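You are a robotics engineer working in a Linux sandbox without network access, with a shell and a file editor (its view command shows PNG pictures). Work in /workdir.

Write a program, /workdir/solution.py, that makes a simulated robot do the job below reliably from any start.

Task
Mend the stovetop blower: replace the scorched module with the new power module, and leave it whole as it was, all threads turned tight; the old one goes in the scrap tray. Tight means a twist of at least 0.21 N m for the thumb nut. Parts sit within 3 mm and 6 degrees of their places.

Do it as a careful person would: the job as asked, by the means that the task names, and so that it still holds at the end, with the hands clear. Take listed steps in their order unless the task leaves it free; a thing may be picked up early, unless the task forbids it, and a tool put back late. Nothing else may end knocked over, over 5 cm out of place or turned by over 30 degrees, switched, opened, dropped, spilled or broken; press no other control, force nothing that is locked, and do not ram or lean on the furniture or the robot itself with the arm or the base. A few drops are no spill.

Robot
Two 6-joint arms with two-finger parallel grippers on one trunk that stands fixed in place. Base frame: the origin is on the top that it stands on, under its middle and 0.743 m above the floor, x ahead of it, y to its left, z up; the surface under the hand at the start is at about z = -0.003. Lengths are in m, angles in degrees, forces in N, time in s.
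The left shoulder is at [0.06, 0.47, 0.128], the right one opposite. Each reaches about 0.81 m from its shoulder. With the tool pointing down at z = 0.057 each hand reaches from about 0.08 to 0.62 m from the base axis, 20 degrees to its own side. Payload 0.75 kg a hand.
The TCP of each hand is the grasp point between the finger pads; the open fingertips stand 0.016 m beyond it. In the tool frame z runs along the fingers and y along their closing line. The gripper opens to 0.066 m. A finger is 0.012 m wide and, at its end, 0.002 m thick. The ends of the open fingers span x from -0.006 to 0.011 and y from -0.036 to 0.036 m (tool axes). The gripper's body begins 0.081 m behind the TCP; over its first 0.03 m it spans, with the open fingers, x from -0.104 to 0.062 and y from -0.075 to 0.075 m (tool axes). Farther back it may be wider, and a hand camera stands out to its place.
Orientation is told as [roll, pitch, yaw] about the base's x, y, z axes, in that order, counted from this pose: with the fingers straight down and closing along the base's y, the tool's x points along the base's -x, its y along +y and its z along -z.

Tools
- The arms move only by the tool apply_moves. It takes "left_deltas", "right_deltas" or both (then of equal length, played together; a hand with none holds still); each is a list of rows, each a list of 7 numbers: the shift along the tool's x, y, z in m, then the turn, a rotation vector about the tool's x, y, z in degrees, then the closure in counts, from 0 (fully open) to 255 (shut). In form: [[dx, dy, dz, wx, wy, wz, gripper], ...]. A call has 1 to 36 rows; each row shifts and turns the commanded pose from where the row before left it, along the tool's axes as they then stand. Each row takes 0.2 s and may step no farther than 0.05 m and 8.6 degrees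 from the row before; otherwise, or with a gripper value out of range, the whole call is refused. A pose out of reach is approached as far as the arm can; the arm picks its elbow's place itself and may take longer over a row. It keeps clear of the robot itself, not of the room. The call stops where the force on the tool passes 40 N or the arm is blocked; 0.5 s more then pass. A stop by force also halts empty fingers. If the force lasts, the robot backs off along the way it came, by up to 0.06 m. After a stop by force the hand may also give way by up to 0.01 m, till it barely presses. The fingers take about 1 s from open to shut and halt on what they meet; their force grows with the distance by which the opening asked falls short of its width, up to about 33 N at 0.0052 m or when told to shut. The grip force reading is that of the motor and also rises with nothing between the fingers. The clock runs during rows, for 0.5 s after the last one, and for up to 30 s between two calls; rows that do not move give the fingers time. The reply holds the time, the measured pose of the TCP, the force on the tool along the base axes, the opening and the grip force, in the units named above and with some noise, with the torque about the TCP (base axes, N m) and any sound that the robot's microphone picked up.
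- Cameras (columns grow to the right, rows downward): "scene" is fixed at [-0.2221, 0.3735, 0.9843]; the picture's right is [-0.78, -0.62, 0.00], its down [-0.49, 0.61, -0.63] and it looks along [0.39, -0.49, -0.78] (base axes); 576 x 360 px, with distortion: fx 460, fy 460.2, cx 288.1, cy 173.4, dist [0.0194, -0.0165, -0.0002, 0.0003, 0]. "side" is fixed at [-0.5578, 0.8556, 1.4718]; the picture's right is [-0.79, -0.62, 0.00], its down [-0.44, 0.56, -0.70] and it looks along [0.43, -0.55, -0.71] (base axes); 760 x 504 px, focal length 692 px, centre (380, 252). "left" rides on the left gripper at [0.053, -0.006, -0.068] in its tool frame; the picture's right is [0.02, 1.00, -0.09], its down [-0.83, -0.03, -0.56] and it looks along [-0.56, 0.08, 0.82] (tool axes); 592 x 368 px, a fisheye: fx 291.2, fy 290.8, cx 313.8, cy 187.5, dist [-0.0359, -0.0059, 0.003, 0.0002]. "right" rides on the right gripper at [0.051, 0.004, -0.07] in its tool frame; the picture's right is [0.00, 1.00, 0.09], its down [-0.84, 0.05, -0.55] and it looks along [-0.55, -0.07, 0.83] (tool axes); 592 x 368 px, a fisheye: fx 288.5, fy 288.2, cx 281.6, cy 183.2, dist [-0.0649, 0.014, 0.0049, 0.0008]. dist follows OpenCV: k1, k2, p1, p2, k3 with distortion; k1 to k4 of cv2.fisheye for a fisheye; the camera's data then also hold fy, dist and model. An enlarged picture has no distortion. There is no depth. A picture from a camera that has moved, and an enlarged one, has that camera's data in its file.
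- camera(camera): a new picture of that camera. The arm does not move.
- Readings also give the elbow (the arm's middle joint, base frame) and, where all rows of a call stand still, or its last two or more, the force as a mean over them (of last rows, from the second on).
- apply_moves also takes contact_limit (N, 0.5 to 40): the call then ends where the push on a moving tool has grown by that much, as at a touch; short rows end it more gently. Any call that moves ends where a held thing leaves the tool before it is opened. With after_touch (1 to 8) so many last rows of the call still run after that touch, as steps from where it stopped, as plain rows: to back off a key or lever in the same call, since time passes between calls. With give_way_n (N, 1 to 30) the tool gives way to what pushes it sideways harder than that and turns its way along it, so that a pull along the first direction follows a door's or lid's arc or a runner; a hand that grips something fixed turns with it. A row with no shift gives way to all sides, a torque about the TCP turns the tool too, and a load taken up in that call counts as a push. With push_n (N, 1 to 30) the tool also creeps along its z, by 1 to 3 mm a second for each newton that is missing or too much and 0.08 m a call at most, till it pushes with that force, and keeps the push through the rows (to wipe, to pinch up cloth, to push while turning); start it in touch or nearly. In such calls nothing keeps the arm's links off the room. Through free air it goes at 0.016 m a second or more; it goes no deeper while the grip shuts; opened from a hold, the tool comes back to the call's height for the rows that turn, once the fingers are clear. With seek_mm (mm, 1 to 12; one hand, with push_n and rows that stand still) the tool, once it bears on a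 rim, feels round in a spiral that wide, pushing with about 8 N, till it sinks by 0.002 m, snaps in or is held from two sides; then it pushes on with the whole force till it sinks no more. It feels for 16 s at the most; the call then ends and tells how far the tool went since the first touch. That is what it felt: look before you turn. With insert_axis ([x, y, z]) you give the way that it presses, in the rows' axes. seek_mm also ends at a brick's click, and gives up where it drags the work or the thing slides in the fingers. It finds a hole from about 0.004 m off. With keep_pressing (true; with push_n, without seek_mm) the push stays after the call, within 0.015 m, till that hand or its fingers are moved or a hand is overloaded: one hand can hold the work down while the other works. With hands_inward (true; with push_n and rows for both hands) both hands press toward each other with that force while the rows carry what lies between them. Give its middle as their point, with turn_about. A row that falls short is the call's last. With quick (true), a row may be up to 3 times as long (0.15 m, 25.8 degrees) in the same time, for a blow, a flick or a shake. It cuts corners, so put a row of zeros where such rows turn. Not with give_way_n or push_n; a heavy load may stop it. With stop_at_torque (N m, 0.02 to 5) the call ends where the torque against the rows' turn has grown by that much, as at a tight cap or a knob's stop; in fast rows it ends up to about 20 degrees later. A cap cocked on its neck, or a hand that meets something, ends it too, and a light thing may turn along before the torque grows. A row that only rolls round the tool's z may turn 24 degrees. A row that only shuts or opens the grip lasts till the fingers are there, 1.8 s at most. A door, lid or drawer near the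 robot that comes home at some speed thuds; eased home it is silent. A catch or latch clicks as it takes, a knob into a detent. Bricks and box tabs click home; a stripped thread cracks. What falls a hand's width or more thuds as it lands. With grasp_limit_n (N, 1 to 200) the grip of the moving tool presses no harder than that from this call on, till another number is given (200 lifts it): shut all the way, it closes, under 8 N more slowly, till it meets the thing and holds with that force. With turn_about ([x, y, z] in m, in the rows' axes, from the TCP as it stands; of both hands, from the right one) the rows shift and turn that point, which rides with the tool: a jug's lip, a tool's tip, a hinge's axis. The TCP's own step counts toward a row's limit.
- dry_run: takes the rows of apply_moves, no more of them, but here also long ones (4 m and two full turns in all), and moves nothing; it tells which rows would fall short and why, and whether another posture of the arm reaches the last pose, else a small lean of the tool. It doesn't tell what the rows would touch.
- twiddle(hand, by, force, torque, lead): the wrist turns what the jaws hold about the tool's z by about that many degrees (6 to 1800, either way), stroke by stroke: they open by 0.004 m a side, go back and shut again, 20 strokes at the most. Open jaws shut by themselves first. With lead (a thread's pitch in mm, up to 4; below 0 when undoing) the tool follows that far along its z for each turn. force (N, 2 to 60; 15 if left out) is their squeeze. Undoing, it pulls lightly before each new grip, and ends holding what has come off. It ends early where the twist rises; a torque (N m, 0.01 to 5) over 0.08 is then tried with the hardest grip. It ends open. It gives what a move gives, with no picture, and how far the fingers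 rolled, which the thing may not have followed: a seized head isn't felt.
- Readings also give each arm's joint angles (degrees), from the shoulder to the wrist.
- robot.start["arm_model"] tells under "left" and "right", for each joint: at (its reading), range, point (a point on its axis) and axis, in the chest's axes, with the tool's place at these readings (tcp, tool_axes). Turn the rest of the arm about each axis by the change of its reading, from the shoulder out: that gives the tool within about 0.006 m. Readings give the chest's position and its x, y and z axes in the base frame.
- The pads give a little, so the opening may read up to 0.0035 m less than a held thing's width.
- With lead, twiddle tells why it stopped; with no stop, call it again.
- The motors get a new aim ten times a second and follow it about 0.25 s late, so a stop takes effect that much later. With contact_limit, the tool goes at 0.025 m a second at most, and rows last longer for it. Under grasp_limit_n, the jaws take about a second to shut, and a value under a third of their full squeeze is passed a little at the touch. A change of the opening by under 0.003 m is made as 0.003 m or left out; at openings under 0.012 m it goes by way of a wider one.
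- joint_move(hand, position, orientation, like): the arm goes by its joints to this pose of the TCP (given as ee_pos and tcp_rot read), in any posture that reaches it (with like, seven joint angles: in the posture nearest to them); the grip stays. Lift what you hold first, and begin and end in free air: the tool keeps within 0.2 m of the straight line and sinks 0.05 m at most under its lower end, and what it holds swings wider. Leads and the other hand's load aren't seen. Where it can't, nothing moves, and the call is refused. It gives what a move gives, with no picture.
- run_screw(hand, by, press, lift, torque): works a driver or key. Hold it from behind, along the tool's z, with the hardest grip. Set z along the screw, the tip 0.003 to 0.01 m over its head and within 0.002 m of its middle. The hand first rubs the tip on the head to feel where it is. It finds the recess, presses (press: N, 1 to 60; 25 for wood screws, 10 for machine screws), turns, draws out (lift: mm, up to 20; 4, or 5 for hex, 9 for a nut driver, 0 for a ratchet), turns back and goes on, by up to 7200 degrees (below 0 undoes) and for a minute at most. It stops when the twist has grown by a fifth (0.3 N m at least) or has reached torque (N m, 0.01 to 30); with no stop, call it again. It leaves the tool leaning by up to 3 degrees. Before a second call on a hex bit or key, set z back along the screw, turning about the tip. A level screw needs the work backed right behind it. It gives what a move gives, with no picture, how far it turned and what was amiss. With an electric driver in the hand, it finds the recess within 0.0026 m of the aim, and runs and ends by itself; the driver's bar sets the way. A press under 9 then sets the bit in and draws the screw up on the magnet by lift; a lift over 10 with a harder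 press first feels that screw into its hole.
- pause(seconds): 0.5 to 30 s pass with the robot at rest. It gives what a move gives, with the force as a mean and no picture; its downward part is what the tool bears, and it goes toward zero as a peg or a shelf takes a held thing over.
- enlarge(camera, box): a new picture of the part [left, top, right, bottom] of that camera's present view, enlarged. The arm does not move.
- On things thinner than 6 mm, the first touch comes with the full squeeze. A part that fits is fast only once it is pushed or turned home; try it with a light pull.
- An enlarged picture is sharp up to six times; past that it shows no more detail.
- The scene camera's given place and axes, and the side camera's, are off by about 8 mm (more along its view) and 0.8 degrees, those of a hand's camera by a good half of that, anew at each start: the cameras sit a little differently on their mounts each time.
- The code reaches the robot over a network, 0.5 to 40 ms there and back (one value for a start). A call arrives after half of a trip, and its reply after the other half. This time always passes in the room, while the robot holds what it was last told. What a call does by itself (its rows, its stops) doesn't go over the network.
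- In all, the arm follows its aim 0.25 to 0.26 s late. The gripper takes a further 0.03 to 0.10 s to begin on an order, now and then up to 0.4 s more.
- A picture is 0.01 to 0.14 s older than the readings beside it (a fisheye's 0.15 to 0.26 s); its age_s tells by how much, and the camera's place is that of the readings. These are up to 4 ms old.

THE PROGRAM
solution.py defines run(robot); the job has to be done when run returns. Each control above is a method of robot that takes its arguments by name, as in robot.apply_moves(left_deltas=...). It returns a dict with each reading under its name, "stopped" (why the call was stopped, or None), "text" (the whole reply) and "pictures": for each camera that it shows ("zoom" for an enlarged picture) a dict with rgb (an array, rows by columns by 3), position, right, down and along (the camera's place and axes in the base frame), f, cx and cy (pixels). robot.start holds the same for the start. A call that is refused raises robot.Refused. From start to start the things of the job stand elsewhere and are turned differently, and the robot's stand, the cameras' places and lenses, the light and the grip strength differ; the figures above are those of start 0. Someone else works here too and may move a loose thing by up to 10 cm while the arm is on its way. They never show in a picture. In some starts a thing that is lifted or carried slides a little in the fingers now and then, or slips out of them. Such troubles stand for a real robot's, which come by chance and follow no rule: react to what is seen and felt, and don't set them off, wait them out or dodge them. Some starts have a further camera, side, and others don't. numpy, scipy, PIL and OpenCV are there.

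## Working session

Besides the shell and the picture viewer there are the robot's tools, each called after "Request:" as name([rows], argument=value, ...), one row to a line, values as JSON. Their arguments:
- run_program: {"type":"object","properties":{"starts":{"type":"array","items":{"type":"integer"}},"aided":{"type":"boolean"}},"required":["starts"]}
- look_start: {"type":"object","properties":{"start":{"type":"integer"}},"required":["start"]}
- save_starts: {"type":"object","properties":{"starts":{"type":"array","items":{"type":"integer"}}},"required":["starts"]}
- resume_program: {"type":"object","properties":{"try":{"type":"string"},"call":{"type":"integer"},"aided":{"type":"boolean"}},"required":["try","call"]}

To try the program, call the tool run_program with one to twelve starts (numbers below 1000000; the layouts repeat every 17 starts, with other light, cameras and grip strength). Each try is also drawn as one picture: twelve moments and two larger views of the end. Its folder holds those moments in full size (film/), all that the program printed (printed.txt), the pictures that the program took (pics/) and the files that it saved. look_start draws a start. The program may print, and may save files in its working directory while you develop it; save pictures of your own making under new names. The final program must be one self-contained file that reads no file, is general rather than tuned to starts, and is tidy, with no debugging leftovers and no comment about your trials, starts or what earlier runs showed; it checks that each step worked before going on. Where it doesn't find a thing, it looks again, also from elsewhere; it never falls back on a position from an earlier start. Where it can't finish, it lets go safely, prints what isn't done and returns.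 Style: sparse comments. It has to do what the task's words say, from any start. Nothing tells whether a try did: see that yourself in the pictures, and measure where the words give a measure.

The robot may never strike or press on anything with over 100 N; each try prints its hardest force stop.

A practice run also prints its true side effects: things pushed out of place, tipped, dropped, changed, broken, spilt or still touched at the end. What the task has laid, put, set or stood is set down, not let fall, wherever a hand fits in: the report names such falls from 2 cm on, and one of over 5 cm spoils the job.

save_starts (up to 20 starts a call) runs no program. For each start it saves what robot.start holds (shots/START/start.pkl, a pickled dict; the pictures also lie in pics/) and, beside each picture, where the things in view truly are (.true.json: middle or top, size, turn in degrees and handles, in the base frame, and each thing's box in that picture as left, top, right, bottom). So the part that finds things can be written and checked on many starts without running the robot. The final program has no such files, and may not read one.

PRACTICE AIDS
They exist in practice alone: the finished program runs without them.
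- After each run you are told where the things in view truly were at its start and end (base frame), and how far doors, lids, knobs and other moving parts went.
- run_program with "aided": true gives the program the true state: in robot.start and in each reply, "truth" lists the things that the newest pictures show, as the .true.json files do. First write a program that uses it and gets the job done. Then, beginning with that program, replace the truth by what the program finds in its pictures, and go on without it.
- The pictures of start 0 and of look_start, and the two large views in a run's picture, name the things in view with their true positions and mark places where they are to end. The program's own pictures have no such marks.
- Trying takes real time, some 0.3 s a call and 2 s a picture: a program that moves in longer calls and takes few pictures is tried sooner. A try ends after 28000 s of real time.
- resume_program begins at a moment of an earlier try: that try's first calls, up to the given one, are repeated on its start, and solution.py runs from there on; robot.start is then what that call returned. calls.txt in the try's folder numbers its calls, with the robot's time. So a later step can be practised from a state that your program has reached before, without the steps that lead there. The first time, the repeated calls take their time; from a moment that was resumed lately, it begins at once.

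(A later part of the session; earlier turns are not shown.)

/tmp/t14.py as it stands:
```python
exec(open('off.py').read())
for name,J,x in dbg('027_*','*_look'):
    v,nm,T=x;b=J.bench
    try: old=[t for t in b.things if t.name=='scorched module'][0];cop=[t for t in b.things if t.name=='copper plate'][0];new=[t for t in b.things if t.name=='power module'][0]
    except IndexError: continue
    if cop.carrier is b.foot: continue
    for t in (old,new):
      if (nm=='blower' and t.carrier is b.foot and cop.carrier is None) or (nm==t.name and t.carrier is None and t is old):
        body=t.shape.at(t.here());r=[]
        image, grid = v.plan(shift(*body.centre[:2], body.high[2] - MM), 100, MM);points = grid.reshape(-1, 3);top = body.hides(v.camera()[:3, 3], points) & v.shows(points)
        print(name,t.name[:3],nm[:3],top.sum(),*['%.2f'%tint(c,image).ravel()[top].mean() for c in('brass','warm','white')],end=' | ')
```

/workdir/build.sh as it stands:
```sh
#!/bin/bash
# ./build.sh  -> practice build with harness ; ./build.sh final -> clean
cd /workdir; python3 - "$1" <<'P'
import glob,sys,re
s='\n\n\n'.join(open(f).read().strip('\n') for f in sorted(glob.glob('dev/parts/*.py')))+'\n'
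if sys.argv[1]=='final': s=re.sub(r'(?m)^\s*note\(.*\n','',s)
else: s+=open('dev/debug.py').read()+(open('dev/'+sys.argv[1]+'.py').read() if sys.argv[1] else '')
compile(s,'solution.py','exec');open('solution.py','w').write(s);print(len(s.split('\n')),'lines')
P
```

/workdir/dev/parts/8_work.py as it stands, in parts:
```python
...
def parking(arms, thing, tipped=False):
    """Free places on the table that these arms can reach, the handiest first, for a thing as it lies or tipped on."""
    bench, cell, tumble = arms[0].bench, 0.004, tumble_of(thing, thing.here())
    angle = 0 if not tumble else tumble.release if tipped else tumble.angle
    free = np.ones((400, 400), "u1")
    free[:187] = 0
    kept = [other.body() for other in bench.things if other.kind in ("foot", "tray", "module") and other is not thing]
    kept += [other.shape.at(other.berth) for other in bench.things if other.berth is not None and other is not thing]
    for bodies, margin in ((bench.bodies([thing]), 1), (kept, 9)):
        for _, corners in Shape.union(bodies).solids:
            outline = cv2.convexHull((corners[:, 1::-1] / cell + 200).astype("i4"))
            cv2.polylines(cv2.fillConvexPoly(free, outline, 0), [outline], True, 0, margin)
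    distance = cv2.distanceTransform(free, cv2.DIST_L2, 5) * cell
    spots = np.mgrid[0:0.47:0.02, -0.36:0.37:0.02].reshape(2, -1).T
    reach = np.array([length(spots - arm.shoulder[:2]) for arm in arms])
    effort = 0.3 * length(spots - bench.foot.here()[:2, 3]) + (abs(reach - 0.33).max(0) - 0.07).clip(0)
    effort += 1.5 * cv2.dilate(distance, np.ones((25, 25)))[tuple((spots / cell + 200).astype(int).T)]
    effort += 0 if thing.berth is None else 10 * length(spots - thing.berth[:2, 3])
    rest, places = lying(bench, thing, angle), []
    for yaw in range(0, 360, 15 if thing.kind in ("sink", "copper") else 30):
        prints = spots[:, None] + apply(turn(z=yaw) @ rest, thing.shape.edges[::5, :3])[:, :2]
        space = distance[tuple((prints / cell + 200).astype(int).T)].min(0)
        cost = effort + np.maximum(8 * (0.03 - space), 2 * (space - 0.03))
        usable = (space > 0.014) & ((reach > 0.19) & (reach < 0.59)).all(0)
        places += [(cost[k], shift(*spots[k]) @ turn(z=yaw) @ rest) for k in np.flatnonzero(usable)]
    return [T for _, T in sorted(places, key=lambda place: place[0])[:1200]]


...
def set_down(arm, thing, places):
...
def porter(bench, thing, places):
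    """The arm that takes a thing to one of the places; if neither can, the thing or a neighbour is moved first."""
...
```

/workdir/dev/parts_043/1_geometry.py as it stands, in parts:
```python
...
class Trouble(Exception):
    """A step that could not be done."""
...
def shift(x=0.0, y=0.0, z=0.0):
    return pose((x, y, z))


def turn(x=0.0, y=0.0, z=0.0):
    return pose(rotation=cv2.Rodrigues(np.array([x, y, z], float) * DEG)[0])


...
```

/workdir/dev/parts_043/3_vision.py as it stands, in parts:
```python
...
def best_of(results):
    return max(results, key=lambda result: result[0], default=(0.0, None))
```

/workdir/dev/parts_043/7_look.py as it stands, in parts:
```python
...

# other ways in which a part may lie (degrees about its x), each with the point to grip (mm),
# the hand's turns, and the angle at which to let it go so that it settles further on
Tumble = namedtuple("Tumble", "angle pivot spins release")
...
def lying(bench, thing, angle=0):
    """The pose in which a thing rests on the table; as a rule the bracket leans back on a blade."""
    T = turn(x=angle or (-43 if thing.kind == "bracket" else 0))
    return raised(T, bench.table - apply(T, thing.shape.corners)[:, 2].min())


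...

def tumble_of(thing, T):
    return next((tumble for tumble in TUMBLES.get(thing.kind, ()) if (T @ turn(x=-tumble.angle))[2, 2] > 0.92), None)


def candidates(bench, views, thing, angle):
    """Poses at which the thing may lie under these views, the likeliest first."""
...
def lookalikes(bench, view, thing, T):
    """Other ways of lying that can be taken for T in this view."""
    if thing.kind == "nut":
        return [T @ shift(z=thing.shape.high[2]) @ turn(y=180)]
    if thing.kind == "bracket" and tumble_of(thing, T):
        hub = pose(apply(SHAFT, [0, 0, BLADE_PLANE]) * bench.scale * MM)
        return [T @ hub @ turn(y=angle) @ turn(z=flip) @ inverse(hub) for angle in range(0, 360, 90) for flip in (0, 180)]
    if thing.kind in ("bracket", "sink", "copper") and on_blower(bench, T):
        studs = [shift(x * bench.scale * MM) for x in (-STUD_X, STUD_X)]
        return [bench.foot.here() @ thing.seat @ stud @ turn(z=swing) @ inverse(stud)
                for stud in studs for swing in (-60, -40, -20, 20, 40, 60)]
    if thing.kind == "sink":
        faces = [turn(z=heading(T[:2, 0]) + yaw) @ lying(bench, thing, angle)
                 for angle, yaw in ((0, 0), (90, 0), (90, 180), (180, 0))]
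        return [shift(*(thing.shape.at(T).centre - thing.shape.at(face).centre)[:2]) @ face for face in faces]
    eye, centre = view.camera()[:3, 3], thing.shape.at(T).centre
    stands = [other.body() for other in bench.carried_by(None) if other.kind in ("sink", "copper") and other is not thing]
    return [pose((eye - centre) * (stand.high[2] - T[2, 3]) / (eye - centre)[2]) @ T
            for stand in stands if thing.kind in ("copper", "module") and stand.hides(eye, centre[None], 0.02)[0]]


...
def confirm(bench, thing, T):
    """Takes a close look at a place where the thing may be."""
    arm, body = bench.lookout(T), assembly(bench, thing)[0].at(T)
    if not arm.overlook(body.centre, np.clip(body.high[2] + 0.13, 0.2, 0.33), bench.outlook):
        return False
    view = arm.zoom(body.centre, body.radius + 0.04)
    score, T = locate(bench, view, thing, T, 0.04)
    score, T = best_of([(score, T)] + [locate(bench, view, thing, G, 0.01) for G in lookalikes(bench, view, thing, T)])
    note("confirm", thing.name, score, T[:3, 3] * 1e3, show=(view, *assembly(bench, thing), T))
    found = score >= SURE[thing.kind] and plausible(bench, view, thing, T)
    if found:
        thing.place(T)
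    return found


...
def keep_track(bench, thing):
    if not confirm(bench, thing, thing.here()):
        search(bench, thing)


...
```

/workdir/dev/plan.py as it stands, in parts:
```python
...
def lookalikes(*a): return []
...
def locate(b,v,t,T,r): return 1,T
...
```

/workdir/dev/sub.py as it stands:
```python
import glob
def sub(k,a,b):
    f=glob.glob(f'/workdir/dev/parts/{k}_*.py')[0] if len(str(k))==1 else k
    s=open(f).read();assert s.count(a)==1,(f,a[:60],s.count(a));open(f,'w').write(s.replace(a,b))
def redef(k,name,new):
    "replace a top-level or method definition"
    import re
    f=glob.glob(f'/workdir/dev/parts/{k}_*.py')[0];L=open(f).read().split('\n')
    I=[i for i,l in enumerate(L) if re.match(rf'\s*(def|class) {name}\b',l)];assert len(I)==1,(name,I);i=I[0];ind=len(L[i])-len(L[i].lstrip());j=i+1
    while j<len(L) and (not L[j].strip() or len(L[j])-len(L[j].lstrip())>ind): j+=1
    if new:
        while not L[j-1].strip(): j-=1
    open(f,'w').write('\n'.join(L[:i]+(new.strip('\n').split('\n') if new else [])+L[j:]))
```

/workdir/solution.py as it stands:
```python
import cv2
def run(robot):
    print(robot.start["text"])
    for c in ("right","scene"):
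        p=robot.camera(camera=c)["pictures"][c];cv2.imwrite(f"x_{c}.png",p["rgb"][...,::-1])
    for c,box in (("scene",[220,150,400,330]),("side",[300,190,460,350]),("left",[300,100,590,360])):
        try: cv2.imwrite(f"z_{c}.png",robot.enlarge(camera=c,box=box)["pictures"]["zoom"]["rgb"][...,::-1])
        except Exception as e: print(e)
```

```bash
cd /workdir; cat dev/parts/9_nuts.py dev/parts/z_job.py; cat dev/t14.py; cat dev/off.py
```

```text
# ---------------------------------------------------------------- the thumb nuts

# the mean twist (N m) over so many steps that counts as tight; about 0.08 of it is the wrist's own friction
TIGHT = {1: 0.42, 3: 0.36, 5: 0.32}
WRIST_STIFFNESS, ROLL_LIMIT = 0.225, 173


class Spanner:
    """Open fingers astride a nut, which turn it in strokes that stay clear of the motor and the blades."""

    def __init__(self, bench, nut):
        self.arm, self.nut, self.bench = bench.arm_for(nut.here()), nut, bench
        self.wide = opening(bench, nut)
        nut.local = raised(nut.seat, nut.local[2, 3] - nut.seat[2, 3])
        grip, view = approach(self.arm, nut, self.choose)
        self.pad = nut.local @ grip @ PAD
        self.rise = self.measure(view)
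        self.arm.move(bench.foot.here() @ self.pad @ inverse(PAD) @ shift(z=-0.025))
        self.centre()

    def choose(self):
        """The grip in the middle of the longest free stroke."""
        arm, obstacles = self.arm, self.arm.obstacles([self.nut])
        tips = raised(self.bench.foot.here() @ self.nut.seat, 5.3 * MM) @ DOWN
        tools = [tips @ turn(z=roll - self.roll(tips)) @ inverse(PAD) for roll in np.arange(2.5, 360, 5)]
        room = np.array([arm.room(T, self.wide, obstacles, slack=4) for T in tools])
        for self.half, least in ((40, 7.5), (35, 7.5), (30, 7.5), (25, 7), (20, 4.5)):
            swept = np.array([np.roll(room, k) for k in range(-self.half // 5, self.half // 5 + 1)]).T
            merit, T = best_of([(rooms.min() + 0.02 * rooms.mean(), T) for rooms, T in zip(swept, tools)
                                if arm.reaches(T @ back(self.nut))])
            if merit > least * MM:
                note("stroke room", self.half * 2, merit * 1e3, heading((inverse(self.bench.foot.here()) @ T)[:2, 0]), arm.joints(T))
                return inverse(self.nut.here()) @ T
        return None

    def roll(self, tips):
        return self.arm.joints(tips @ inverse(PAD))[5]

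    def centre(self, height=0):
        roll = self.roll(self.bench.foot.here() @ self.pad)
        excess = max(0, abs(roll) + self.half - ROLL_LIMIT) / 2
        self.pad, self.half = self.pad @ turn(z=-np.sign(roll) * excess), self.half - excess
        if self.half < 17.5:
            raise Trouble("the blower has turned")
        self.axis, self.angle = raised(self.bench.foot.here() @ self.pad, height), 0
        self.arm.align(PAD, self.axis, 0, 0.7 * MM, 0.004)
        self.arm.relax()

    def measure(self, view=None):
        """How far the nut stands above its seat."""
        view = view or look(self.arm, self.nut)
        if not view:
            raise Trouble("the blower has moved")
        self.rise = misfit(self.bench, view, self.nut)[2]
        self.nut.local = raised(self.nut.seat, self.rise)
        return self.rise

    def astray(self):
        """How far the blower has turned since the hand was centred."""
        return abs(offset(self.axis, self.bench.foot.here() @ self.pad)[5])

    def keep_centred(self):
        miss = offset(self.bench.foot.here() @ self.pad, self.arm.here() @ PAD)
        note("off centre", miss[:3] * 1e3, self.arm.gap * 1e3)
        if length(miss[:2]) > 2 * MM or abs(miss[2]) > 1.8 * MM or self.astray() > 4:
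            self.centre()

    def station(self, angle):
        q = self.arm.dipped(PAD, self.axis @ turn(z=angle))
        return np.r_[self.arm.q[:3], q[3:]]

    def swing(self, angle, step=20):
        """Rows that turn the hand about the nut, clockwise from above, to this angle."""
        angles = np.linspace(self.angle, angle, int(np.ceil(abs(angle - self.angle) / step)) + 1)
        stations, self.angle = [self.station(a) for a in angles], angle
        return self.arm.rows(stations[1:], stations[0]) + self.arm.rest(1)

    def spin(self, angle):
        """Turns a free-running nut by about that angle with a light grip; gives how far it rose."""
        arm, before = self.arm, self.rise
        for left in range(max(1, int(abs(angle) / 2 / self.half)), 0, -5):
            self.keep_centred()
            rows, end = [], np.sign(angle) * self.half
            for _ in range(min(left, 5)):
                rows += self.swing(-end) + arm.jaw_rows(0) + self.swing(end) + arm.jaw_rows(self.wide)
            arm.squeeze = GRIP["nut"].squeeze
            arm.play(rows)
            self.measure()
            if self.astray() > 6:
                break
        return self.rise - before

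    def clamp(self, sense):
        """Takes the full grip for a stroke, and bears down so that the blower stays put."""
        self.keep_centred()
        self.arm.squeeze = 200
        self.arm.play(self.swing(-sense * self.half) + self.arm.jaw_rows(0, 3))
        self.arm.dip(self.arm.give(PRESS), free=False)

    def release(self):
        self.arm.relax()
        self.arm.jaws(self.wide)
        self.measure()

    def loosen(self):
        self.clamp(-1)
        self.arm.play(self.swing(-self.half, 6))
        self.release()

    def wring(self):
        """One firm stroke in steps that shorten as the twist grows; tells whether the nut is tight."""
        def tight():
            fingers_rolled = max(twists) > max(TIGHT[5], twists[-1] + 0.13)
            return fingers_rolled or any(sum(twists[-steps:]) >= steps * twist for steps, twist in TIGHT.items())

        arm, nut, twists = self.arm, self.nut, [0]
        self.clamp(1)
        while self.angle < self.half and not tight():
            arm.play(self.swing(min(self.half, self.angle + np.interp(nut.twist, (0.15, 0.3), (15, 5))), 6))
            twists.append((WRIST_STIFFNESS * (arm.aim - arm.q)[5] + arm.twist) / 2)
            nut.twist = max(twists[-1], 0.9 * nut.twist)
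            note("step", self.angle, (arm.aim - arm.q)[5], arm.twist * 10, arm.gap * 1e3, (arm.here() @ PAD - self.axis)[:3, 3] * 1e3)
        self.release()
        return tight()

    def comes_off(self):
        """Tries the nut with a light pull, and keeps hold of it if it rises while the blower stays."""
        arm, nut, foot = self.arm, self.nut, self.bench.foot
        self.centre(self.rise - 2.5 * MM)
        arm.jaws(0, GRIP["nut"].squeeze)
        nut.place(nut.here(), arm)
        seen = look(arm, foot) and look(arm, nut, 0.008)
        start, stud, hand = nut.here(), foot.here() @ nut.seat, arm.here()
        for _ in range(3):
            if (nut.here() - start)[2, 3] < 3.5 * MM:
                arm.dip(-5 * MM, free=False)
        seen = seen and look(arm, foot) and look(arm, nut, 0.008)
        pulled, dragged = (nut.here() - start)[2, 3], length((foot.here() @ nut.seat - stud)[:3, 3])
        note("pull", bool(seen), pulled * 1e3, dragged * 1e3)
        if seen and pulled > max(2 * dragged, 2 * MM):
            return True
        nut.carrier, nut.local = foot, raised(nut.seat, self.rise)
        arm.dip((arm.here() - hand)[2, 3], free=False)
        arm.jaws(self.wide)
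        self.measure()
        return False


def undo(bench, nut):
    """Unscrews a nut till it rises no more, and lifts it off."""
    spanner, rising = Spanner(bench, nut), False
    for _ in range(40):
        if rising:
            rising = spanner.spin(-450) > 0.4 * PITCH
        elif spanner.rise > 3.5 * MM and spanner.comes_off():
            return take_up(spanner.arm, nut)
        else:
            spanner.loosen()
            rising = spanner.astray() < 10
    raise Trouble(f"the {nut.name} doesn't come loose")


def run_down(bench, nut):
    """Spins a nut down to about a turn above its seat; tells whether it got there."""
    spanner, stalls = Spanner(bench, nut), 0
    for _ in range(30):
        if spanner.rise < 1.5 * MM or spanner.rise < 3 * MM and (stalls > 1 or spanner.astray() > 6) or stalls > 5:
            break
        stalls = stalls + 1 if spanner.spin(min(450, (spanner.rise - 1.1 * MM) / PITCH * 360)) > -0.15 * MM else 0
        if stalls > 1 and spanner.rise > 3 * MM and spanner.wring():
            break
    let_go(spanner.arm, nut)
    return spanner.rise < 3 * MM


def snug(bench, nut):
    """Gives a nut half a turn at most; 2 if it was tight at once, 1 if it came tight, else 0."""
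    spanner, verdict = Spanner(bench, nut), 0
    for stroke in range(round(105 / spanner.half)):
        if spanner.wring():
            verdict = 1 + (stroke == 0 and spanner.half + spanner.angle < 60)
            break
    let_go(spanner.arm, nut)
    note("snug", nut.name, verdict)
    return verdict


def tighten(bench, nuts):
    """Tightens the nuts by turns, so that the stack stays level, till each is found tight again on a fresh try."""
    verdicts = [0, 0]
    for nut in nuts * 10:
        verdicts.append(snug(bench, nut))
        if all(verdicts[-4:]) and verdicts[-2:] == [2, 2]:
            return
    raise Trouble("the nuts don't come tight")

# ---------------------------------------------------------------- mishaps

def retrieve(bench, thing):
    """Finds a lost thing, which may have fallen back onto the part that it was over."""
    foot, last = bench.foot, thing.here()
    places = [raised(foot.here() @ thing.seat, THREAD * (thing.kind == "nut")), *perches(bench, thing)[:1]]
    places = [T for T in places if length((T - last)[:2, 3]) < 0.06]
    if last[2, 3] < (stud_top(bench) if on_blower(bench, last) else bench.table + 0.01):
        places.append(last)
    for T in places:
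        thing.place(T)
        if confirm(bench, thing, T):
            break
    else:
        thing.place(shift(*last[:2, 3]) @ lying(bench, thing))
        search(bench, thing)
    thing.lost = False
    if on_blower(bench, thing.here()):
        thing.place(thing.here(), foot)
        seated(bench.lookout(thing.here()), thing)


def let_down(arm, thing):
    """Puts a held thing down by feel, on a free place if the arm gets there."""
    room, T = best_place(arm, thing, inverse(thing.local), parking([arm], thing))
    with contextlib.suppress(NoWay):
        if room > 0:
            arm.travel(raised(T, 0.06) @ inverse(thing.local))
    floor = raised(arm.here(), arm.bench.table - thing.body().low[2])
    with contextlib.suppress(Trouble):
        arm.play(arm.rows(arm.line(arm.here(), floor, 0.004)[1:]), contact_limit=10)
    thing.place(thing.here())
    thing.lost = True
    let_go(arm, thing)


def free_hands(bench):
    """Gets the hands into free air after a mishap, and notes what they have lost."""
    for arm in bench.arms:
        for thing in bench.carried_by(arm):
            if not holds(arm, thing):
                thing.place(thing.here())
                thing.lost, arm.load = True, 0
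        held = bench.carried_by(arm)
        if arm.closure == 255 and not held:
            arm.jaws(min(arm.gap + 0.007, OPEN))
        if bench.foot and arm.here()[2, 3] < 0.2:
            arm.move(raised(arm.here(), max(0.01, lift(bench, (held or [arm])[0].here()))), 0.006, free=False)
        for thing in held:
            if not look(arm, thing, 0.03):
                let_down(arm, thing)


def unload(bench, arm):
    for thing in bench.carried_by(arm):
        set_down(arm, thing, parking([arm], thing))


def stand_back(bench, arm):
    for thing in bench.carried_by(arm):
        let_down(arm, thing)
    arm.go_home()


# ---------------------------------------------------------------- the job

def take_off(bench, thing):
    if thing.carrier is None and not on_blower(bench, thing.here()):
        return
    if thing.kind == "nut" and thing.carrier is bench.foot:
        undo(bench, thing)
    arm = thing.carrier if thing.carrier in bench.arms else bench.arm_for(thing.here())
    pile = perches(bench, thing)
    set_down(arm, thing, pile if can_carry(arm, thing, pile) else parking([arm], thing))


def scrap(bench, thing):
    tray = bench.tray
    for _ in range(3):
        if thing.carrier not in bench.arms:
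            keep_track(bench, tray)
            if (abs(apply(inverse(tray.here()), thing.body().centre)) < [0.043, 0.029, 0.026]).all():
                return
        places = [raised(tray.here(), 4 * MM) @ turn(z=yaw) for yaw in range(0, 360, 90)]
        set_right(bench, thing, places)
        set_down(porter(bench, thing, places), thing, places)
    raise Trouble(f"the {thing.name} isn't in the tray")


def put_on(bench, thing):
    if thing.carrier is not bench.foot:
        set_right(bench, thing, seats(bench, thing))
        mount(porter(bench, thing, seats(bench, thing)), thing)
    if thing.kind == "nut" and not run_down(bench, thing):
        undo(bench, thing)
        raise Trouble(f"the {thing.name} doesn't take to its thread")


class Job:
    def __init__(self, robot):
        self.bench = Bench(robot)
        self.mishaps = (Trouble, robot.Refused, ValueError, cv2.error)
        self.steps = [("find the blower, the power module and the scrap tray", self.survey, None)]

    def survey(self, bench, _):
        """Finds all things, calibrates the arms on the blower, and lays out the steps."""
        for arm in bench.arms:
            arm.go_home()
            arm.jump(arm.joints(arm.home))
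        bench.things, bench.fixtures = [], [POLE, *BASES]
        views = scan(bench)
        T = find_blower(bench, views)
        bench.foot = bench.add("blower", "foot")
        bench.foot.place(T)
        bench.add("bracket", "bracket", carrier=bench.foot)
        bench.fixtures.append(easel(20).at(spot_leaflet(views, bench.table, bench.bodies())))
        bench.main = bench.arm_for(shift(y=-0.02) @ T)
        T, bench.scale = tune(bench.main, False)
        note("tuned", T[:3, 3] * 1e3, heading(T[:2, 0]), bench.scale * 100)
        bench.things, bench.table = [], T[2, 3]
        bench.foot = foot = bench.add("blower", "foot")
        foot.place(T)
        old, *stack = [bench.add(name, kind, carrier=foot, colour=colour) for name, kind, colour in (
            ("scorched module", "module", "brass"), ("copper plate", "copper", "warm"),
            ("heat sink", "sink", None), ("motor bracket", "bracket", None))]
        new = bench.add("power module", "module", colour="white")
        bench.tray = bench.add("scrap tray", "tray", colour="red")
        with contextlib.suppress(Trouble):
            tune(bench.main.partner, True)
        del bench.fixtures[-1]
        bench.fixtures.append(fit_leaflet(views, bench.table, bench.bodies()))
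        for thing in (new, bench.tray):
            search(bench, thing, views)
        allot(bench.main, stack[:0:-1])
        nuts = [bench.add(name, "nut", carrier=foot, colour="brass", x=x)
                for name, x in (("first nut", -STUD_X), ("second nut", STUD_X))]
        self.steps += [(f"take the {part.name} off", take_off, part) for part in nuts + stack[::-1]]
        self.steps += [(f"scrap the {old.name}", scrap, old)]
        self.steps += [(f"put the {part.name} on", put_on, part) for part in [new] + stack + nuts[::-1]]
        self.steps += [("tighten the nuts", tighten, nuts)]
        self.steps += [(f"clear the {arm.side} hand", stand_back, arm) for arm in bench.arms]

    def perform(self, action, subject):
        """Tries a step till it works, looking for things from another side each time."""
        bumps = 0
        for outlook in (0, 15, -60, 60, -120, 120, -15):
            self.bench.outlook = outlook
            try:
                if outlook:
                    free_hands(self.bench)
                for thing in self.bench.things:
                    if thing.lost:
                        retrieve(self.bench, thing)
                action(self.bench, subject)
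                return True
            except self.mishaps as mishap:
                print(f"Mishap: {mishap}")
                note("AGAIN", mishap)
                bumps += isinstance(mishap, Bump)
            if bumps > 2:
                break
        return False

    def give_up(self):
        for action, arm in itertools.product((unload, stand_back), self.bench.arms):
            with contextlib.suppress(*self.mishaps):
                free_hands(self.bench)
            self.bench.things = [thing for thing in self.bench.things if not thing.lost]
            self.perform(action, arm)

    def work(self):
        while self.steps and self.perform(*self.steps[0][1:]):
            del self.steps[0]
        if self.steps:
            self.give_up()
            print("Not done: " + "; ".join(label for label, _, _ in self.steps) + ".")
        else:
            print("The blower is mended, and the scorched module is in the scrap tray.")


def run(robot):
    Job(robot).work()

from off import *
import off
def flips(b,t,T): return [T@shift(z=z*b.scale*MM)@turn(y=180) for z in (15,20)]
def test(run,pats):
  for p in pats:
    for name,J,x in dbg(run,p):
        b=J.bench;v,n,T=x;t=b.named(n)
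        if t.kind!='nut' or t.carrier: continue
        t.shape=model('nut',b.scale)
        R=[locate(b,v,t,G,.01) for G in [T]+flips(b,t,T)]
        print(name,round(T[2,2],2),[(round(float(s),2),round((t.shape.at(G).low[2]-b.table)*1e3)) for s,G in R])
test('044_start502',['0691_c','0693_c','0696_l','0714_l','0718_l','0767_l','02*_c','02*_l'])
test('044_start504',['0[12]*_l','0[6-9]*_l'])
test('044_start506',['0[12]*_l','0[12]*_c'])
test('044_start510',['0[12]*_l'])
import glob,pickle,sys,time
from PIL import Image
for f in sorted(glob.glob('/workdir/dev/parts/*.py')): exec(compile(open(f).read(),f,'exec'))
np.set_printoptions(suppress=True,linewidth=200)
def load(run):
    d=sorted(glob.glob('/workdir/runs/'+run))[-1];P=pickle.load(open(d+'/pics.pkl','rb'));A={k:Kinematics(k) for k in('left','right')};V=[];T={}
    for k,a in A.items():
        s=[p['rgb'][:150].reshape(-1,3) for p in P if p['cam']==k and p['tag']=='survey']
        a.white=np.ones(3,'f4')
        if s: s=np.vstack(s).astype('f4');s=s[s.mean(1)>np.median(s.mean(1))];a.white=np.median(s/s.mean(1)[:,None],0)
    for p in P:
        for t in p['truth'] or []: T[t['name']]=t
        if p['cam'] in A:
            a=A[p['cam']];a.q=np.degrees(p['q']);a.gap=p['gap'];v=View(a,p);v.tag=p['tag'];v.truth={t['name']:t for t in p['truth'] or []};V.append(v)
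    return A,V,T
def tpose(t,z=None): return shift(*t['centre'][:2],t['foot_top_z'][0] if z is None else z)@turn(z=t['yaw'])
def paint(v,items,k=1.0,flip=False):
    im=cv2.resize((255*(v.image/255).clip(0,1)**0.75).astype('u1'),None,fx=k,fy=k,interpolation=cv2.INTER_CUBIC if k>1 else cv2.INTER_AREA)
    for P,col in items:
        for u in (pixels(v.lens,apply(inverse(v.camera()),P))+.5)*k-.5:
            if abs(u).max()<1e4: cv2.circle(im,tuple((u*16).round().astype(int).tolist()),12,col,-1,cv2.LINE_AA,4)
    return im[::-1,::-1] if flip else im
def tile(ims,cols,out='/workdir/pics/m.png'):
    h=max(i.shape[0] for i in ims);w=max(i.shape[1] for i in ims);rows=(len(ims)+cols-1)//cols
    m=np.zeros((h*rows,w*min(cols,len(ims)),3),'uint8')
    for k,i in enumerate(ims): m[h*(k//cols):h*(k//cols)+i.shape[0],w*(k%cols):w*(k%cols)+i.shape[1]]=i if i.ndim==3 else i[...,None]
    Image.fromarray(m).save(out)
RUNS=[d.split('/')[-1] for d in sorted(glob.glob('/workdir/runs/023_*'))]
def note(*a): pass
def note(*a,**k): pass
class U(pickle.Unpickler):
    def persistent_load(s,k): return globals().get(k,k) if isinstance(k,str) else cmodel(*k)
def _img(v):
    image=np.asarray(v.lens["rgb"],"f4")/v.arm.white;v.image=cv2.GaussianBlur(image*np.float32(130/max(np.percentile(image,80),15)),(0,0),0.8);return v
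def dbg(run,pat):
    "yields (name, job, extra) with views restored"
    for d in sorted(glob.glob('/workdir/runs/'+run)):
      for f in sorted(glob.glob(d+'/dbg/'+pat+'*.pkl')):
        J,x=U(open(f,'rb')).load()
        for v in (x or ()):
            for w in (v if isinstance(v,list) else [v]):
                if isinstance(w,View): _img(w)
        yield d.split('start')[-1]+':'+f.split('/')[-1][:-4],J,x
import functools
cmodel=functools.lru_cache(None)(lambda *k:model(*k))
```

```bash
cd /workdir/dev; time python3 t14.py; cat debug.py; cat inject.py; cat ../ag; cat ../tw
```

```text
502:0691_confirm 0.76 [(0.52, 2), (0.24, -1), (0.59, 2)]
502:0693_confirm 0.76 [(0.53, 1), (0.23, -2), (0.62, 1)]
502:0696_look 0.77 [(0.54, 0), (0.63, 0), (0.63, 0)]
502:0714_look 1.0 [(0.58, -5), (0.58, 0), (0.58, 0)]
502:0718_look 1.0 [(0.58, -5), (0.69, 1), (0.68, 0)]
502:0767_look 1.0 [(0.57, 1), (0.4, 6), (0.4, 6)]
502:0205_confirm 1.0 [(0.6, 0), (0.42, 3), (0.43, 5)]
502:0275_look 1.0 [(0.62, 0), (0.43, 5), (0.45, 6)]
504:0146_look 1.0 [(0.63, 1), (0.44, 5), (0.44, 5)]
504:0215_look 1.0 [(0.66, 1), (0.44, 5), (0.44, 5)]
504:0656_look 1.0 [(0.67, 0), (0.44, 4), (0.44, 5)]
504:0714_look 1.0 [(0.66, 0), (0.43, 4), (0.43, 5)]
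504:0716_look 1.0 [(0.68, 0), (0.43, 4), (0.45, 5)]
504:0739_look -1.0 [(0.69, 0), (0.56, -4), (0.57, -4)]
504:0755_look -1.0 [(0.67, 0), (0.55, -4), (0.56, -5)]
504:0758_look -1.0 [(0.66, 0), (0.62, -5), (0.63, -5)]
506:0151_look 1.0 [(0.59, -1), (0.4, 3), (0.41, 4)]
506:0235_look 1.0 [(0.6, -1), (0.42, 4), (0.42, 4)]
510:0150_look 1.0 [(0.64, 1), (0.45, 6), (0.46, 6)]
510:0218_look 1.0 [(0.65, 0), (0.44, 5), (0.44, 6)]

# ---- practice harness
import pickle,os,time,traceback,copy,json
np.set_printoptions(suppress=True,linewidth=200,precision=1)
class Rec:
    def __init__(s,r,n): s.r=r;s.n=n;s.start=r.start;s.Refused=r.Refused;s.clock=0
    def __getattr__(s,k):
        def f(**kw):
            s.n+=1;x=getattr(s.r,k)(**kw);s.clock=x.get('clock',s.clock);s.last=x
            ex=[l for l in x['text'].split('\n') if k in('apply_moves','joint_move') and not l.startswith(('clock','left_','right_','chest','left joints','right joints','stops so far','head pan'))]
            if ex or x['stopped']: note('!!',x['stopped'],ex)
            return x
        return f
LOG=open('log.txt','w');REC=None;JOB=None;os.makedirs('dbg',exist_ok=True)
def dump(name,extra=None):
    JOB.mishaps=None
    for a in JOB.bench.arms: a.robot=None
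    try:
        with open(name,'wb') as f: P(f).dump((JOB,extra))
    finally:
        JOB.mishaps=(Trouble,REC.Refused,ValueError,IndexError,cv2.error)
        for a in JOB.bench.arms: a.robot=REC
class P(pickle.Pickler):
    def persistent_id(s,o):
        if (isinstance(o,type) or type(o).__name__=='function') and globals().get(o.__name__) is o: return o.__name__
        if isinstance(o,Shape) and hasattr(o,'key'): return o.key
class U(pickle.Unpickler):
    def persistent_load(s,k): return globals()[k] if isinstance(k,str) else model(*k)
_model=model
def model(*a):
    m=_model(*a);m.key=a;return m
def _vs(v):
    d=dict(v.__dict__);d.pop('image');d['lens']={k:x for k,x in dict(v.lens).items()};return d
def _vl(v,d):
    v.__dict__.update(d)
View.__getstate__=_vs
def _as(a):
    d=dict(a.__dict__);d['lens']=dict(a.lens,rgb=np.zeros((368,592,0)));return d
Arm.__getstate__=_as
def note(*a,show=None):
    f=lambda x:'%.2f'%x if isinstance(x,(float,np.floating)) else '['+' '.join('%.1f'%v for v in x.ravel())+']' if isinstance(x,np.ndarray) else str(x)
    print(REC.n,*map(f,a),file=LOG,flush=True)
    if show:
        v,shape,covers,T=show;im=(255*(v.image/255).clip(0,1)**0.75).astype('u1')
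        if T is not None:
          for u in pixels(v.lens,apply(inverse(v.camera())@T,v.edges(shape,T,covers)[:,:3])): cv2.circle(im,tuple((u*16).round().astype(int).tolist()),12,(0,255,0),-1,cv2.LINE_AA,4)
        cv2.putText(im,' '.join([str(REC.n),*map(f,a[:3])]),(5,22),0,.7,(255,255,0),2);k=f'dbg/{REC.n:04d}_{a[0]}'
        cv2.imwrite(k+'.jpg',im[...,::-1]);dump(k+'.pkl',(v,a[1],T))
_cal=calibrate
def calibrate(arm,views,*a):
    dump(f'dbg/{REC.n:04d}_calib.pkl',(views,a));return _cal(arm,views,*a)
_scan=scan
def scan(*a):
    V=_scan(*a);dump(f'dbg/{REC.n:04d}_scan.pkl',V);return V
_perform=Job.perform
def perform(s,action,subject):
    dump(f'dbg/{REC.n:04d}_step.pkl');note('=====',action.__name__,getattr(subject,'name',''),int(REC.clock),int(time.time()-T0));return _perform(s,action,subject)
Job.perform=perform
_note=note
def note(*a,**k):
    _note(*a,**k)
    if a[0]=='AGAIN' and not isinstance(a[1],Trouble): _note(traceback.format_exc())
T0=time.time()
def run(robot):
    global REC,JOB
    R=os.environ.get('RES') or (open('/workdir/dev/resume.txt').read().strip() if robot.start['clock']>0.5 else '')
    REC=Rec(robot,int(R.split('/')[-1].split('_')[0]) if R else 0)
    if R:
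        JOB=U(open(R,'rb')).load()[0]
        for a in JOB.bench.arms: a.robot=REC
    else: JOB=Job(REC)
    try: JOB.work();print(REC.n,'calls',int(time.time()-T0),'s')
    except Exception as e:
        note(traceback.format_exc());print('CRASHED at',REC.n,repr(e))

# ---- practice only: opens the jaws during some carries, to test the recovery
RNG=np.random.default_rng(int(os.getcwd().split('start')[-1])*7+int(os.getcwd().split('/')[-1][:3]));FUSE=[None];DROPS=[0];P_DROP=0.22;MAX_DROPS=3
_take=take_up
def take_up(arm,thing):
    FUSE[0]=None
    if RNG.random()<P_DROP and DROPS[0]<MAX_DROPS and arm.bench.outlook==0: FUSE[0]=int(RNG.integers(8,48))
    _take(arm,thing)
_play=Arm.play
def play(s,rows,**k):
    held=s.bench.carried_by(s)
    if FUSE[0] is None or not held or s.closure!=255: return _play(s,rows,**k)
    if len(rows)<FUSE[0]:
        FUSE[0]-=len(rows);return _play(s,rows,**k)
    n=FUSE[0];FUSE[0]=None;DROPS[0]+=1
    _play(s,rows[:n]);_play(s,s.jaw_rows(min(OPEN,s.gap+.012),4));_play(s,s.jaw_rows(0,3));s.jump(s.q)
    note('INJECT',held[0].name,held[0].here()[:3,3]*1e3,s.gap*1e3);print('inject',REC.n,held[0].name,(held[0].here()[:3,3]*1e3).round())
    raise Trouble('injected')
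Arm.play=play
_confirm=confirm
def confirm(bench,thing,T):
    r=_confirm(bench,thing,T)
    if thing.lost:
        tr=[t for t in REC.last.get('truth') or [] if 'centre' in t]
        if tr:
            c=thing.body().centre;t=min(tr,key=lambda t:length(np.array(t['centre'])-c));note('truth',r,t['name'],np.array(t['centre'])*1e3,np.array(t['size'])*1e3,'mine',c*1e3,thing.here()[2,:3]*10)
    return r
#!/usr/bin/env python3
# ag RUNGLOB [before] [after] : context of mishaps
import sys,glob,re
B,A=(int(x) for x in (sys.argv[2:]+['2','0'][len(sys.argv)-2:])[:2])
for d in sorted(glob.glob('/workdir/runs/'+sys.argv[1])):
    L=[l.rstrip() for l in open(d+'/log.txt') if '  moved' not in l];I=sorted({j for i,l in enumerate(L) if 'AGAIN' in l for j in range(max(0,i-B),min(len(L),i+A+1))})
    if I: print('##',d.split('/')[-1])
    for j in I: print(re.sub(r'\b0\.','.',re.sub(r'-?\b0\.0\b','0',L[j]))[:150])
#!/usr/bin/env python3
# tw RUNGLOB : compact view of nut work
import sys,glob,re,numpy as np
for d in sorted(glob.glob('/workdir/runs/'+sys.argv[1])):
    print('##',d.split('start')[1],end='');on=False
    for l in open(d+'/log.txt'):
        w=l.replace('[',' ').replace(']',' ').split()
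        if len(w)<2: continue
        if w[1]=='=====':
            on=w[2] in('tighten','run_down') or (len(sys.argv)>2 and 'nut' in w)
            if on: print('\n'+w[0],*w[2:4],end=': ')
        if not on: continue
        if w[1]=='step': print('%d'%round(100*(0.225*float(w[3])+float(w[4])/10)/2),end=' ')
        if w[1]=='misfit': print('<%s>'%w[-4],end=' ')
        if w[1]=='look' and w[2]=='blower' and (abs(float(w[-1]))>2 or max(abs(float(w[-6])),abs(float(w[-5])))>3): print('(%d,%d,%d°)'%tuple(round(float(w[k])) for k in(-6,-5,-1)),end=' ')
        if w[1]=='snug': print('=%s%s\n  '%(w[2][0],w[-1]),end=' ')
        if w[1]=='pull': print('PULL',*w[2:],end=' ')
        if w[1] in('!!','AGAIN'): print('{'+w[0],l.split(None,1)[1].strip()[:70]+'}',end=' ')
    print()
real	0m7.267s
user	0m7.307s
sys	0m0.128s
```

```bash
cd /workdir; ./ag '044_start510' | head -60; du -sh runs/* | sort -h | tail -20
```

```text
## 044_start510
247 closed heat sink -.18 [-1.0 .8 -.6 .3 .2 -.1]
251 INJECT heat sink [127.5 60.6 132.6] .00
251 AGAIN injected
297 !! None ['heard: thud']
299 INJECT copper plate [225.0 115.0 181.4] .00
299 AGAIN injected
347 !! None ['heard: thud']
349 INJECT scorched module [298.0 1.8 115.8] .00
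349 AGAIN injected
364 grip scorched module -16.35
365 grip scorched module -16.35
366 AGAIN the hand doesn't fit where it has to go
369 grip scorched module -16.35
370 grip scorched module -16.35
371 AGAIN the hand doesn't fit where it has to go
374 grip scorched module -16.35
375 grip scorched module -16.35
376 AGAIN the hand doesn't fit where it has to go
379 grip scorched module -16.35
380 grip scorched module -16.35
381 AGAIN the hand doesn't fit where it has to go
384 grip scorched module -16.35
385 grip scorched module -16.35
386 AGAIN the hand doesn't fit where it has to go
389 grip scorched module -16.35
390 grip scorched module -16.35
391 AGAIN the hand doesn't fit where it has to go
27M	runs/035_start142
27M	runs/035_start143
28M	runs/035_start146
29M	runs/035_start138
29M	runs/035_start145
30M	runs/039_start29
30M	runs/044_start500
31M	runs/035_start139
31M	runs/039_start32
31M	runs/044_start513
32M	runs/039_start19
32M	runs/039_start24
34M	runs/036_start36
35M	runs/039_start20
36M	runs/044_start501
149M	runs/044_start510
397M	runs/044_start502
419M	runs/044_start506
462M	runs/044_start504
587M	runs/044_start508
```

```bash
cd /workdir/dev; python3 - <<'E'
from sub import *
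redef(7,'tumble_of','''def tumble_of(thing, T):
    """The way of lying that T is nearest to, or None for the proper one."""
    ways = [(0, None), (RECLINE.get(thing.kind, 0), None)] + [(way.angle, way) for way in TUMBLES.get(thing.kind, ())]
    return best_of([((T @ turn(x=-angle))[2, 2], way) for angle, way in ways])[1]
''')
sub(7,'''    T = turn(x=angle or (-43 if thing.kind == "bracket" else 0))''','''    T = turn(x=angle or RECLINE.get(thing.kind, 0))''')
sub(7,'''
# other ways in which''','''RECLINE = {"bracket": -43}

# other ways in which''')
sub(7,'''        return [T @ shift(z=thing.shape.high[2]) @ turn(y=180)]''','''        return [T @ shift(z=z * bench.scale * MM) @ turn(y=180) for z in (15, 20)]''')
sub(7,'''    """Takes a close look at a place where the thing may be."""
''','''    """Takes a close look at a place where the thing may be."""
    def merit(fit):
        hover = min(abs(thing.shape.at(fit[1]).low[2] - bench.table), 6 * MM)
        return fit[0] - 10 * hover * (thing.kind == "nut")

''')
sub(7,'''    score, T = best_of([(score, T)] + [locate(bench, view, thing, G, 0.01) for G in lookalikes(bench, view, thing, T)])
''','''    fits = [locate(bench, view, thing, G, 0.01) for G in lookalikes(bench, view, thing, T)]
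    score, T = max([(score, T), *fits], key=merit)
''')
sub(8,'''        set_down(porter(bench, thing, places), thing, places)
    raise Trouble(f"the {thing.name} lies on''','''        set_down(porter(bench, thing, places), thing, places)
        keep_track(bench, thing)
    raise Trouble(f"the {thing.name} lies on''')
E
cd ..; ./build.sh final; grep -v '  moved' runs/044_start510/log.txt | sed -n '/^349/,/^372/p' | cut -c1-170; cat dev/pv.py; ls runs/044_start510/dbg | tail -40
```

```text
2058 lines
349 INJECT scorched module [298.0 1.8 115.8] 0.00
349 AGAIN injected
360 confirm scorched module 0.64 [231.8 90.4 -9.5]
360 truth True copper plate [232.0 57.0 1.0] [123.0 41.0 8.0] mine [231.8 90.5 -3.3] [0.1 -0.2 10.0]
364 confirm scrap tray 0.51 [65.5 -241.5 -4.4]
364 grip scorched module -1000.00
364 grip scorched module -1000.00
364 grip scorched module -16.35
364 grip scorched module -1000.00
364 grip scorched module -16.35
364 grip scorched module -1000.00
364 grip scorched module -1000.00
364 grip scorched module -1000.00
364 grip scorched module -16.35
364 grip scorched module -1000.00
364 grip scorched module -16.35
364 grip scorched module -1000.00
364 grip scorched module -1000.00
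364 grip scorched module -1000.00
364 grip scorched module -16.35
364 grip scorched module -1000.00
364 grip scorched module -16.35
364 grip scorched module -1000.00
364 grip scorched module -1000.00
364 grip scorched module -1000.00
364 grip scorched module -16.35
364 grip scorched module -1000.00
364 grip scorched module -16.35
364 grip scorched module -1000.00
364 grip scorched module -1000.00
364 grip scorched module -1000.00
364 grip scorched module -16.35
364 grip scorched module -1000.00
364 grip scorched module -16.35
364 grip scorched module -1000.00
364 grip scorched module -1000.00
364 grip scorched module -1000.00
364 grip scorched module -16.35
365 grip scorched module -16.35
366 AGAIN the hand doesn't fit where it has to go
369 confirm scrap tray 0.52 [65.1 -241.8 -4.4]
369 grip scorched module -1000.00
369 grip scorched module -1000.00
369 grip scorched module -16.35
369 grip scorched module -1000.00
369 grip scorched module -16.35
369 grip scorched module -1000.00
369 grip scorched module -1000.00
369 grip scorched module -1000.00
369 grip scorched module -16.35
369 grip scorched module -1000.00
369 grip scorched module -16.35
369 grip scorched module -1000.00
369 grip scorched module -1000.00
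369 grip scorched module -1000.00
369 grip scorched module -16.35
369 grip scorched module -1000.00
369 grip scorched module -16.35
369 grip scorched module -1000.00
369 grip scorched module -1000.00
369 grip scorched module -1000.00
369 grip scorched module -16.35
369 grip scorched module -1000.00
369 grip scorched module -16.35
369 grip scorched module -1000.00
369 grip scorched module -1000.00
369 grip scorched module -1000.00
369 grip scorched module -16.35
369 grip scorched module -1000.00
369 grip scorched module -16.35
369 grip scorched module -1000.00
369 grip scorched module -1000.00
369 grip scorched module -1000.00
369 grip scorched module -16.35
370 grip scorched module -16.35
371 AGAIN the hand doesn't fit where it has to go
374 confirm scrap tray 0.54 [65.6 -241.2 -4.2]
374 grip scorched module -1000.00
374 grip scorched module -1000.00
374 grip scorched module -16.35
374 grip scorched module -1000.00
374 grip scorched module -16.35
374 grip scorched module -1000.00
374 grip scorched module -1000.00
374 grip scorched module -1000.00
374 grip scorched module -16.35
374 grip scorched module -1000.00
374 grip scorched module -16.35
374 grip scorched module -1000.00
374 grip scorched module -1000.00
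374 grip scorched module -1000.00
374 grip scorched module -16.35
374 grip scorched module -1000.00
374 grip scorched module -16.35
374 grip scorched module -1000.00
374 grip scorched module -1000.00
374 grip scorched module -1000.00
374 grip scorched module -16.35
374 grip scorched module -1000.00
374 grip scorched module -16.35
374 grip scorched module -1000.00
374 grip scorched module -1000.00
374 grip scorched module -1000.00
374 grip scorched module -16.35
374 grip scorched module -1000.00
374 grip scorched module -16.35
374 grip scorched module -1000.00
374 grip scorched module -1000.00
374 grip scorched module -1000.00
374 grip scorched module -16.35
375 grip scorched module -16.35
376 AGAIN the hand doesn't fit where it has to go
379 confirm scrap tray 0.55 [65.2 -241.7 -4.8]
379 grip scorched module -1000.00
379 grip scorched module -1000.00
379 grip scorched module -16.35
379 grip scorched module -1000.00
379 grip scorched module -16.35
379 grip scorched module -1000.00
379 grip scorched module -1000.00
379 grip scorched module -1000.00
379 grip scorched module -16.35
379 grip scorched module -1000.00
379 grip scorched module -16.35
379 grip scorched module -1000.00
379 grip scorched module -1000.00
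379 grip scorched module -1000.00
379 grip scorched module -16.35
379 grip scorched module -1000.00
379 grip scorched module -16.35
379 grip scorched module -1000.00
379 grip scorched module -1000.00
379 grip scorched module -1000.00
379 grip scorched module -16.35
379 grip scorched module -1000.00
379 grip scorched module -16.35
379 grip scorched module -1000.00
379 grip scorched module -1000.00
379 grip scorched module -1000.00
379 grip scorched module -16.35
379 grip scorched module -1000.00
379 grip scorched module -16.35
379 grip scorched module -1000.00
379 grip scorched module -1000.00
379 grip scorched module -1000.00
379 grip scorched module -16.35
380 grip scorched module -16.35
381 AGAIN the hand doesn't fit where it has to go
384 confirm scrap tray 0.54 [62.3 -241.6 -4.2]
384 grip scorched module -1000.00
384 grip scorched module -1000.00
384 grip scorched module -16.35
384 grip scorched module -1000.00
384 grip scorched module -16.35
384 grip scorched module -1000.00
384 grip scorched module -1000.00
384 grip scorched module -1000.00
384 grip scorched module -16.35
384 grip scorched module -1000.00
384 grip scorched module -16.35
384 grip scorched module -1000.00
384 grip scorched module -1000.00
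384 grip scorched module -1000.00
384 grip scorched module -16.35
384 grip scorched module -1000.00
384 grip scorched module -16.35
384 grip scorched module -1000.00
384 grip scorched module -1000.00
384 grip scorched module -1000.00
384 grip scorched module -16.35
384 grip scorched module -1000.00
384 grip scorched module -16.35
384 grip scorched module -1000.00
384 grip scorched module -1000.00
384 grip scorched module -1000.00
384 grip scorched module -16.35
384 grip scorched module -1000.00
384 grip scorched module -16.35
384 grip scorched module -1000.00
384 grip scorched module -1000.00
384 grip scorched module -1000.00
384 grip scorched module -16.35
385 grip scorched module -16.35
386 AGAIN the hand doesn't fit where it has to go
389 confirm scrap tray 0.51 [65.5 -241.5 -4.8]
389 grip scorched module -1000.00
389 grip scorched module -1000.00
389 grip scorched module -16.35
389 grip scorched module -1000.00
389 grip scorched module -16.35
389 grip scorched module -1000.00
389 grip scorched module -1000.00
389 grip scorched module -1000.00
389 grip scorched module -16.35
389 grip scorched module -1000.00
389 grip scorched module -16.35
389 grip scorched module -1000.00
389 grip scorched module -1000.00
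389 grip scorched module -1000.00
389 grip scorched module -16.35
389 grip scorched module -1000.00
389 grip scorched module -16.35
389 grip scorched module -1000.00
389 grip scorched module -1000.00
389 grip scorched module -1000.00
389 grip scorched module -16.35
389 grip scorched module -1000.00
389 grip scorched module -16.35
389 grip scorched module -1000.00
389 grip scorched module -1000.00
389 grip scorched module -1000.00
389 grip scorched module -16.35
389 grip scorched module -1000.00
389 grip scorched module -16.35
389 grip scorched module -1000.00
389 grip scorched module -1000.00
389 grip scorched module -1000.00
389 grip scorched module -16.35
390 grip scorched module -16.35
391 AGAIN the hand doesn't fit where it has to go
391 ===== unload  1006 983
391 ===== unload  1006 983
391 ===== stand_back  1006 983
392 ===== stand_back  1007 984
exec(open('off.py').read())
from lay import LAY
def draw(bench,txt='',extra=(),k=500):
    im=np.full((int(.72*k),int(1.15*k),3),255,'u1')
    def P(c): return (np.c_[.575*k-c[:,1]*k,.62*k-c[:,0]*k]).astype('i4')
    for col,bs in (((0,0,0),bench.bodies()),((255,0,0),extra)):
      for b in bs:
        for _,c in b.solids: cv2.polylines(im,[cv2.convexHull(P(c))],True,col)
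    cv2.putText(im,txt,(int(k*.9),20),0,.6,(0,0,255));return im
def true_leaf(k):
    t=LAY[k%17]['leaflet'];w,d,h=[1e3*v for v in t['size'][:3]] if len(t['size'])>2 else [1e3*t['size'][0],1e3*t['size'][1],280]
    return Shape.build([block((-w/2,w/2),(-d/2,d/2),(0,5))]).at(tpose(t))
0277_step.pkl
0280_look.jpg
0280_look.pkl
0295_look.jpg
0295_look.pkl
0303_confirm.jpg
0303_confirm.pkl
0311_confirm.jpg
0311_confirm.pkl
0311_step.pkl
0314_confirm.jpg
0314_confirm.pkl
0318_look.jpg
0318_look.pkl
0324_look.jpg
0324_look.pkl
0326_look.jpg
0326_look.pkl
0333_look.jpg
0333_look.pkl
0337_look.jpg
0337_look.pkl
0345_look.jpg
0345_look.pkl
0360_confirm.jpg
0360_confirm.pkl
0364_confirm.jpg
0364_confirm.pkl
0369_confirm.jpg
0369_confirm.pkl
0374_confirm.jpg
0374_confirm.pkl
0379_confirm.jpg
0379_confirm.pkl
0384_confirm.jpg
0384_confirm.pkl
0389_confirm.jpg
0389_confirm.pkl
0391_step.pkl
0392_step.pkl
```

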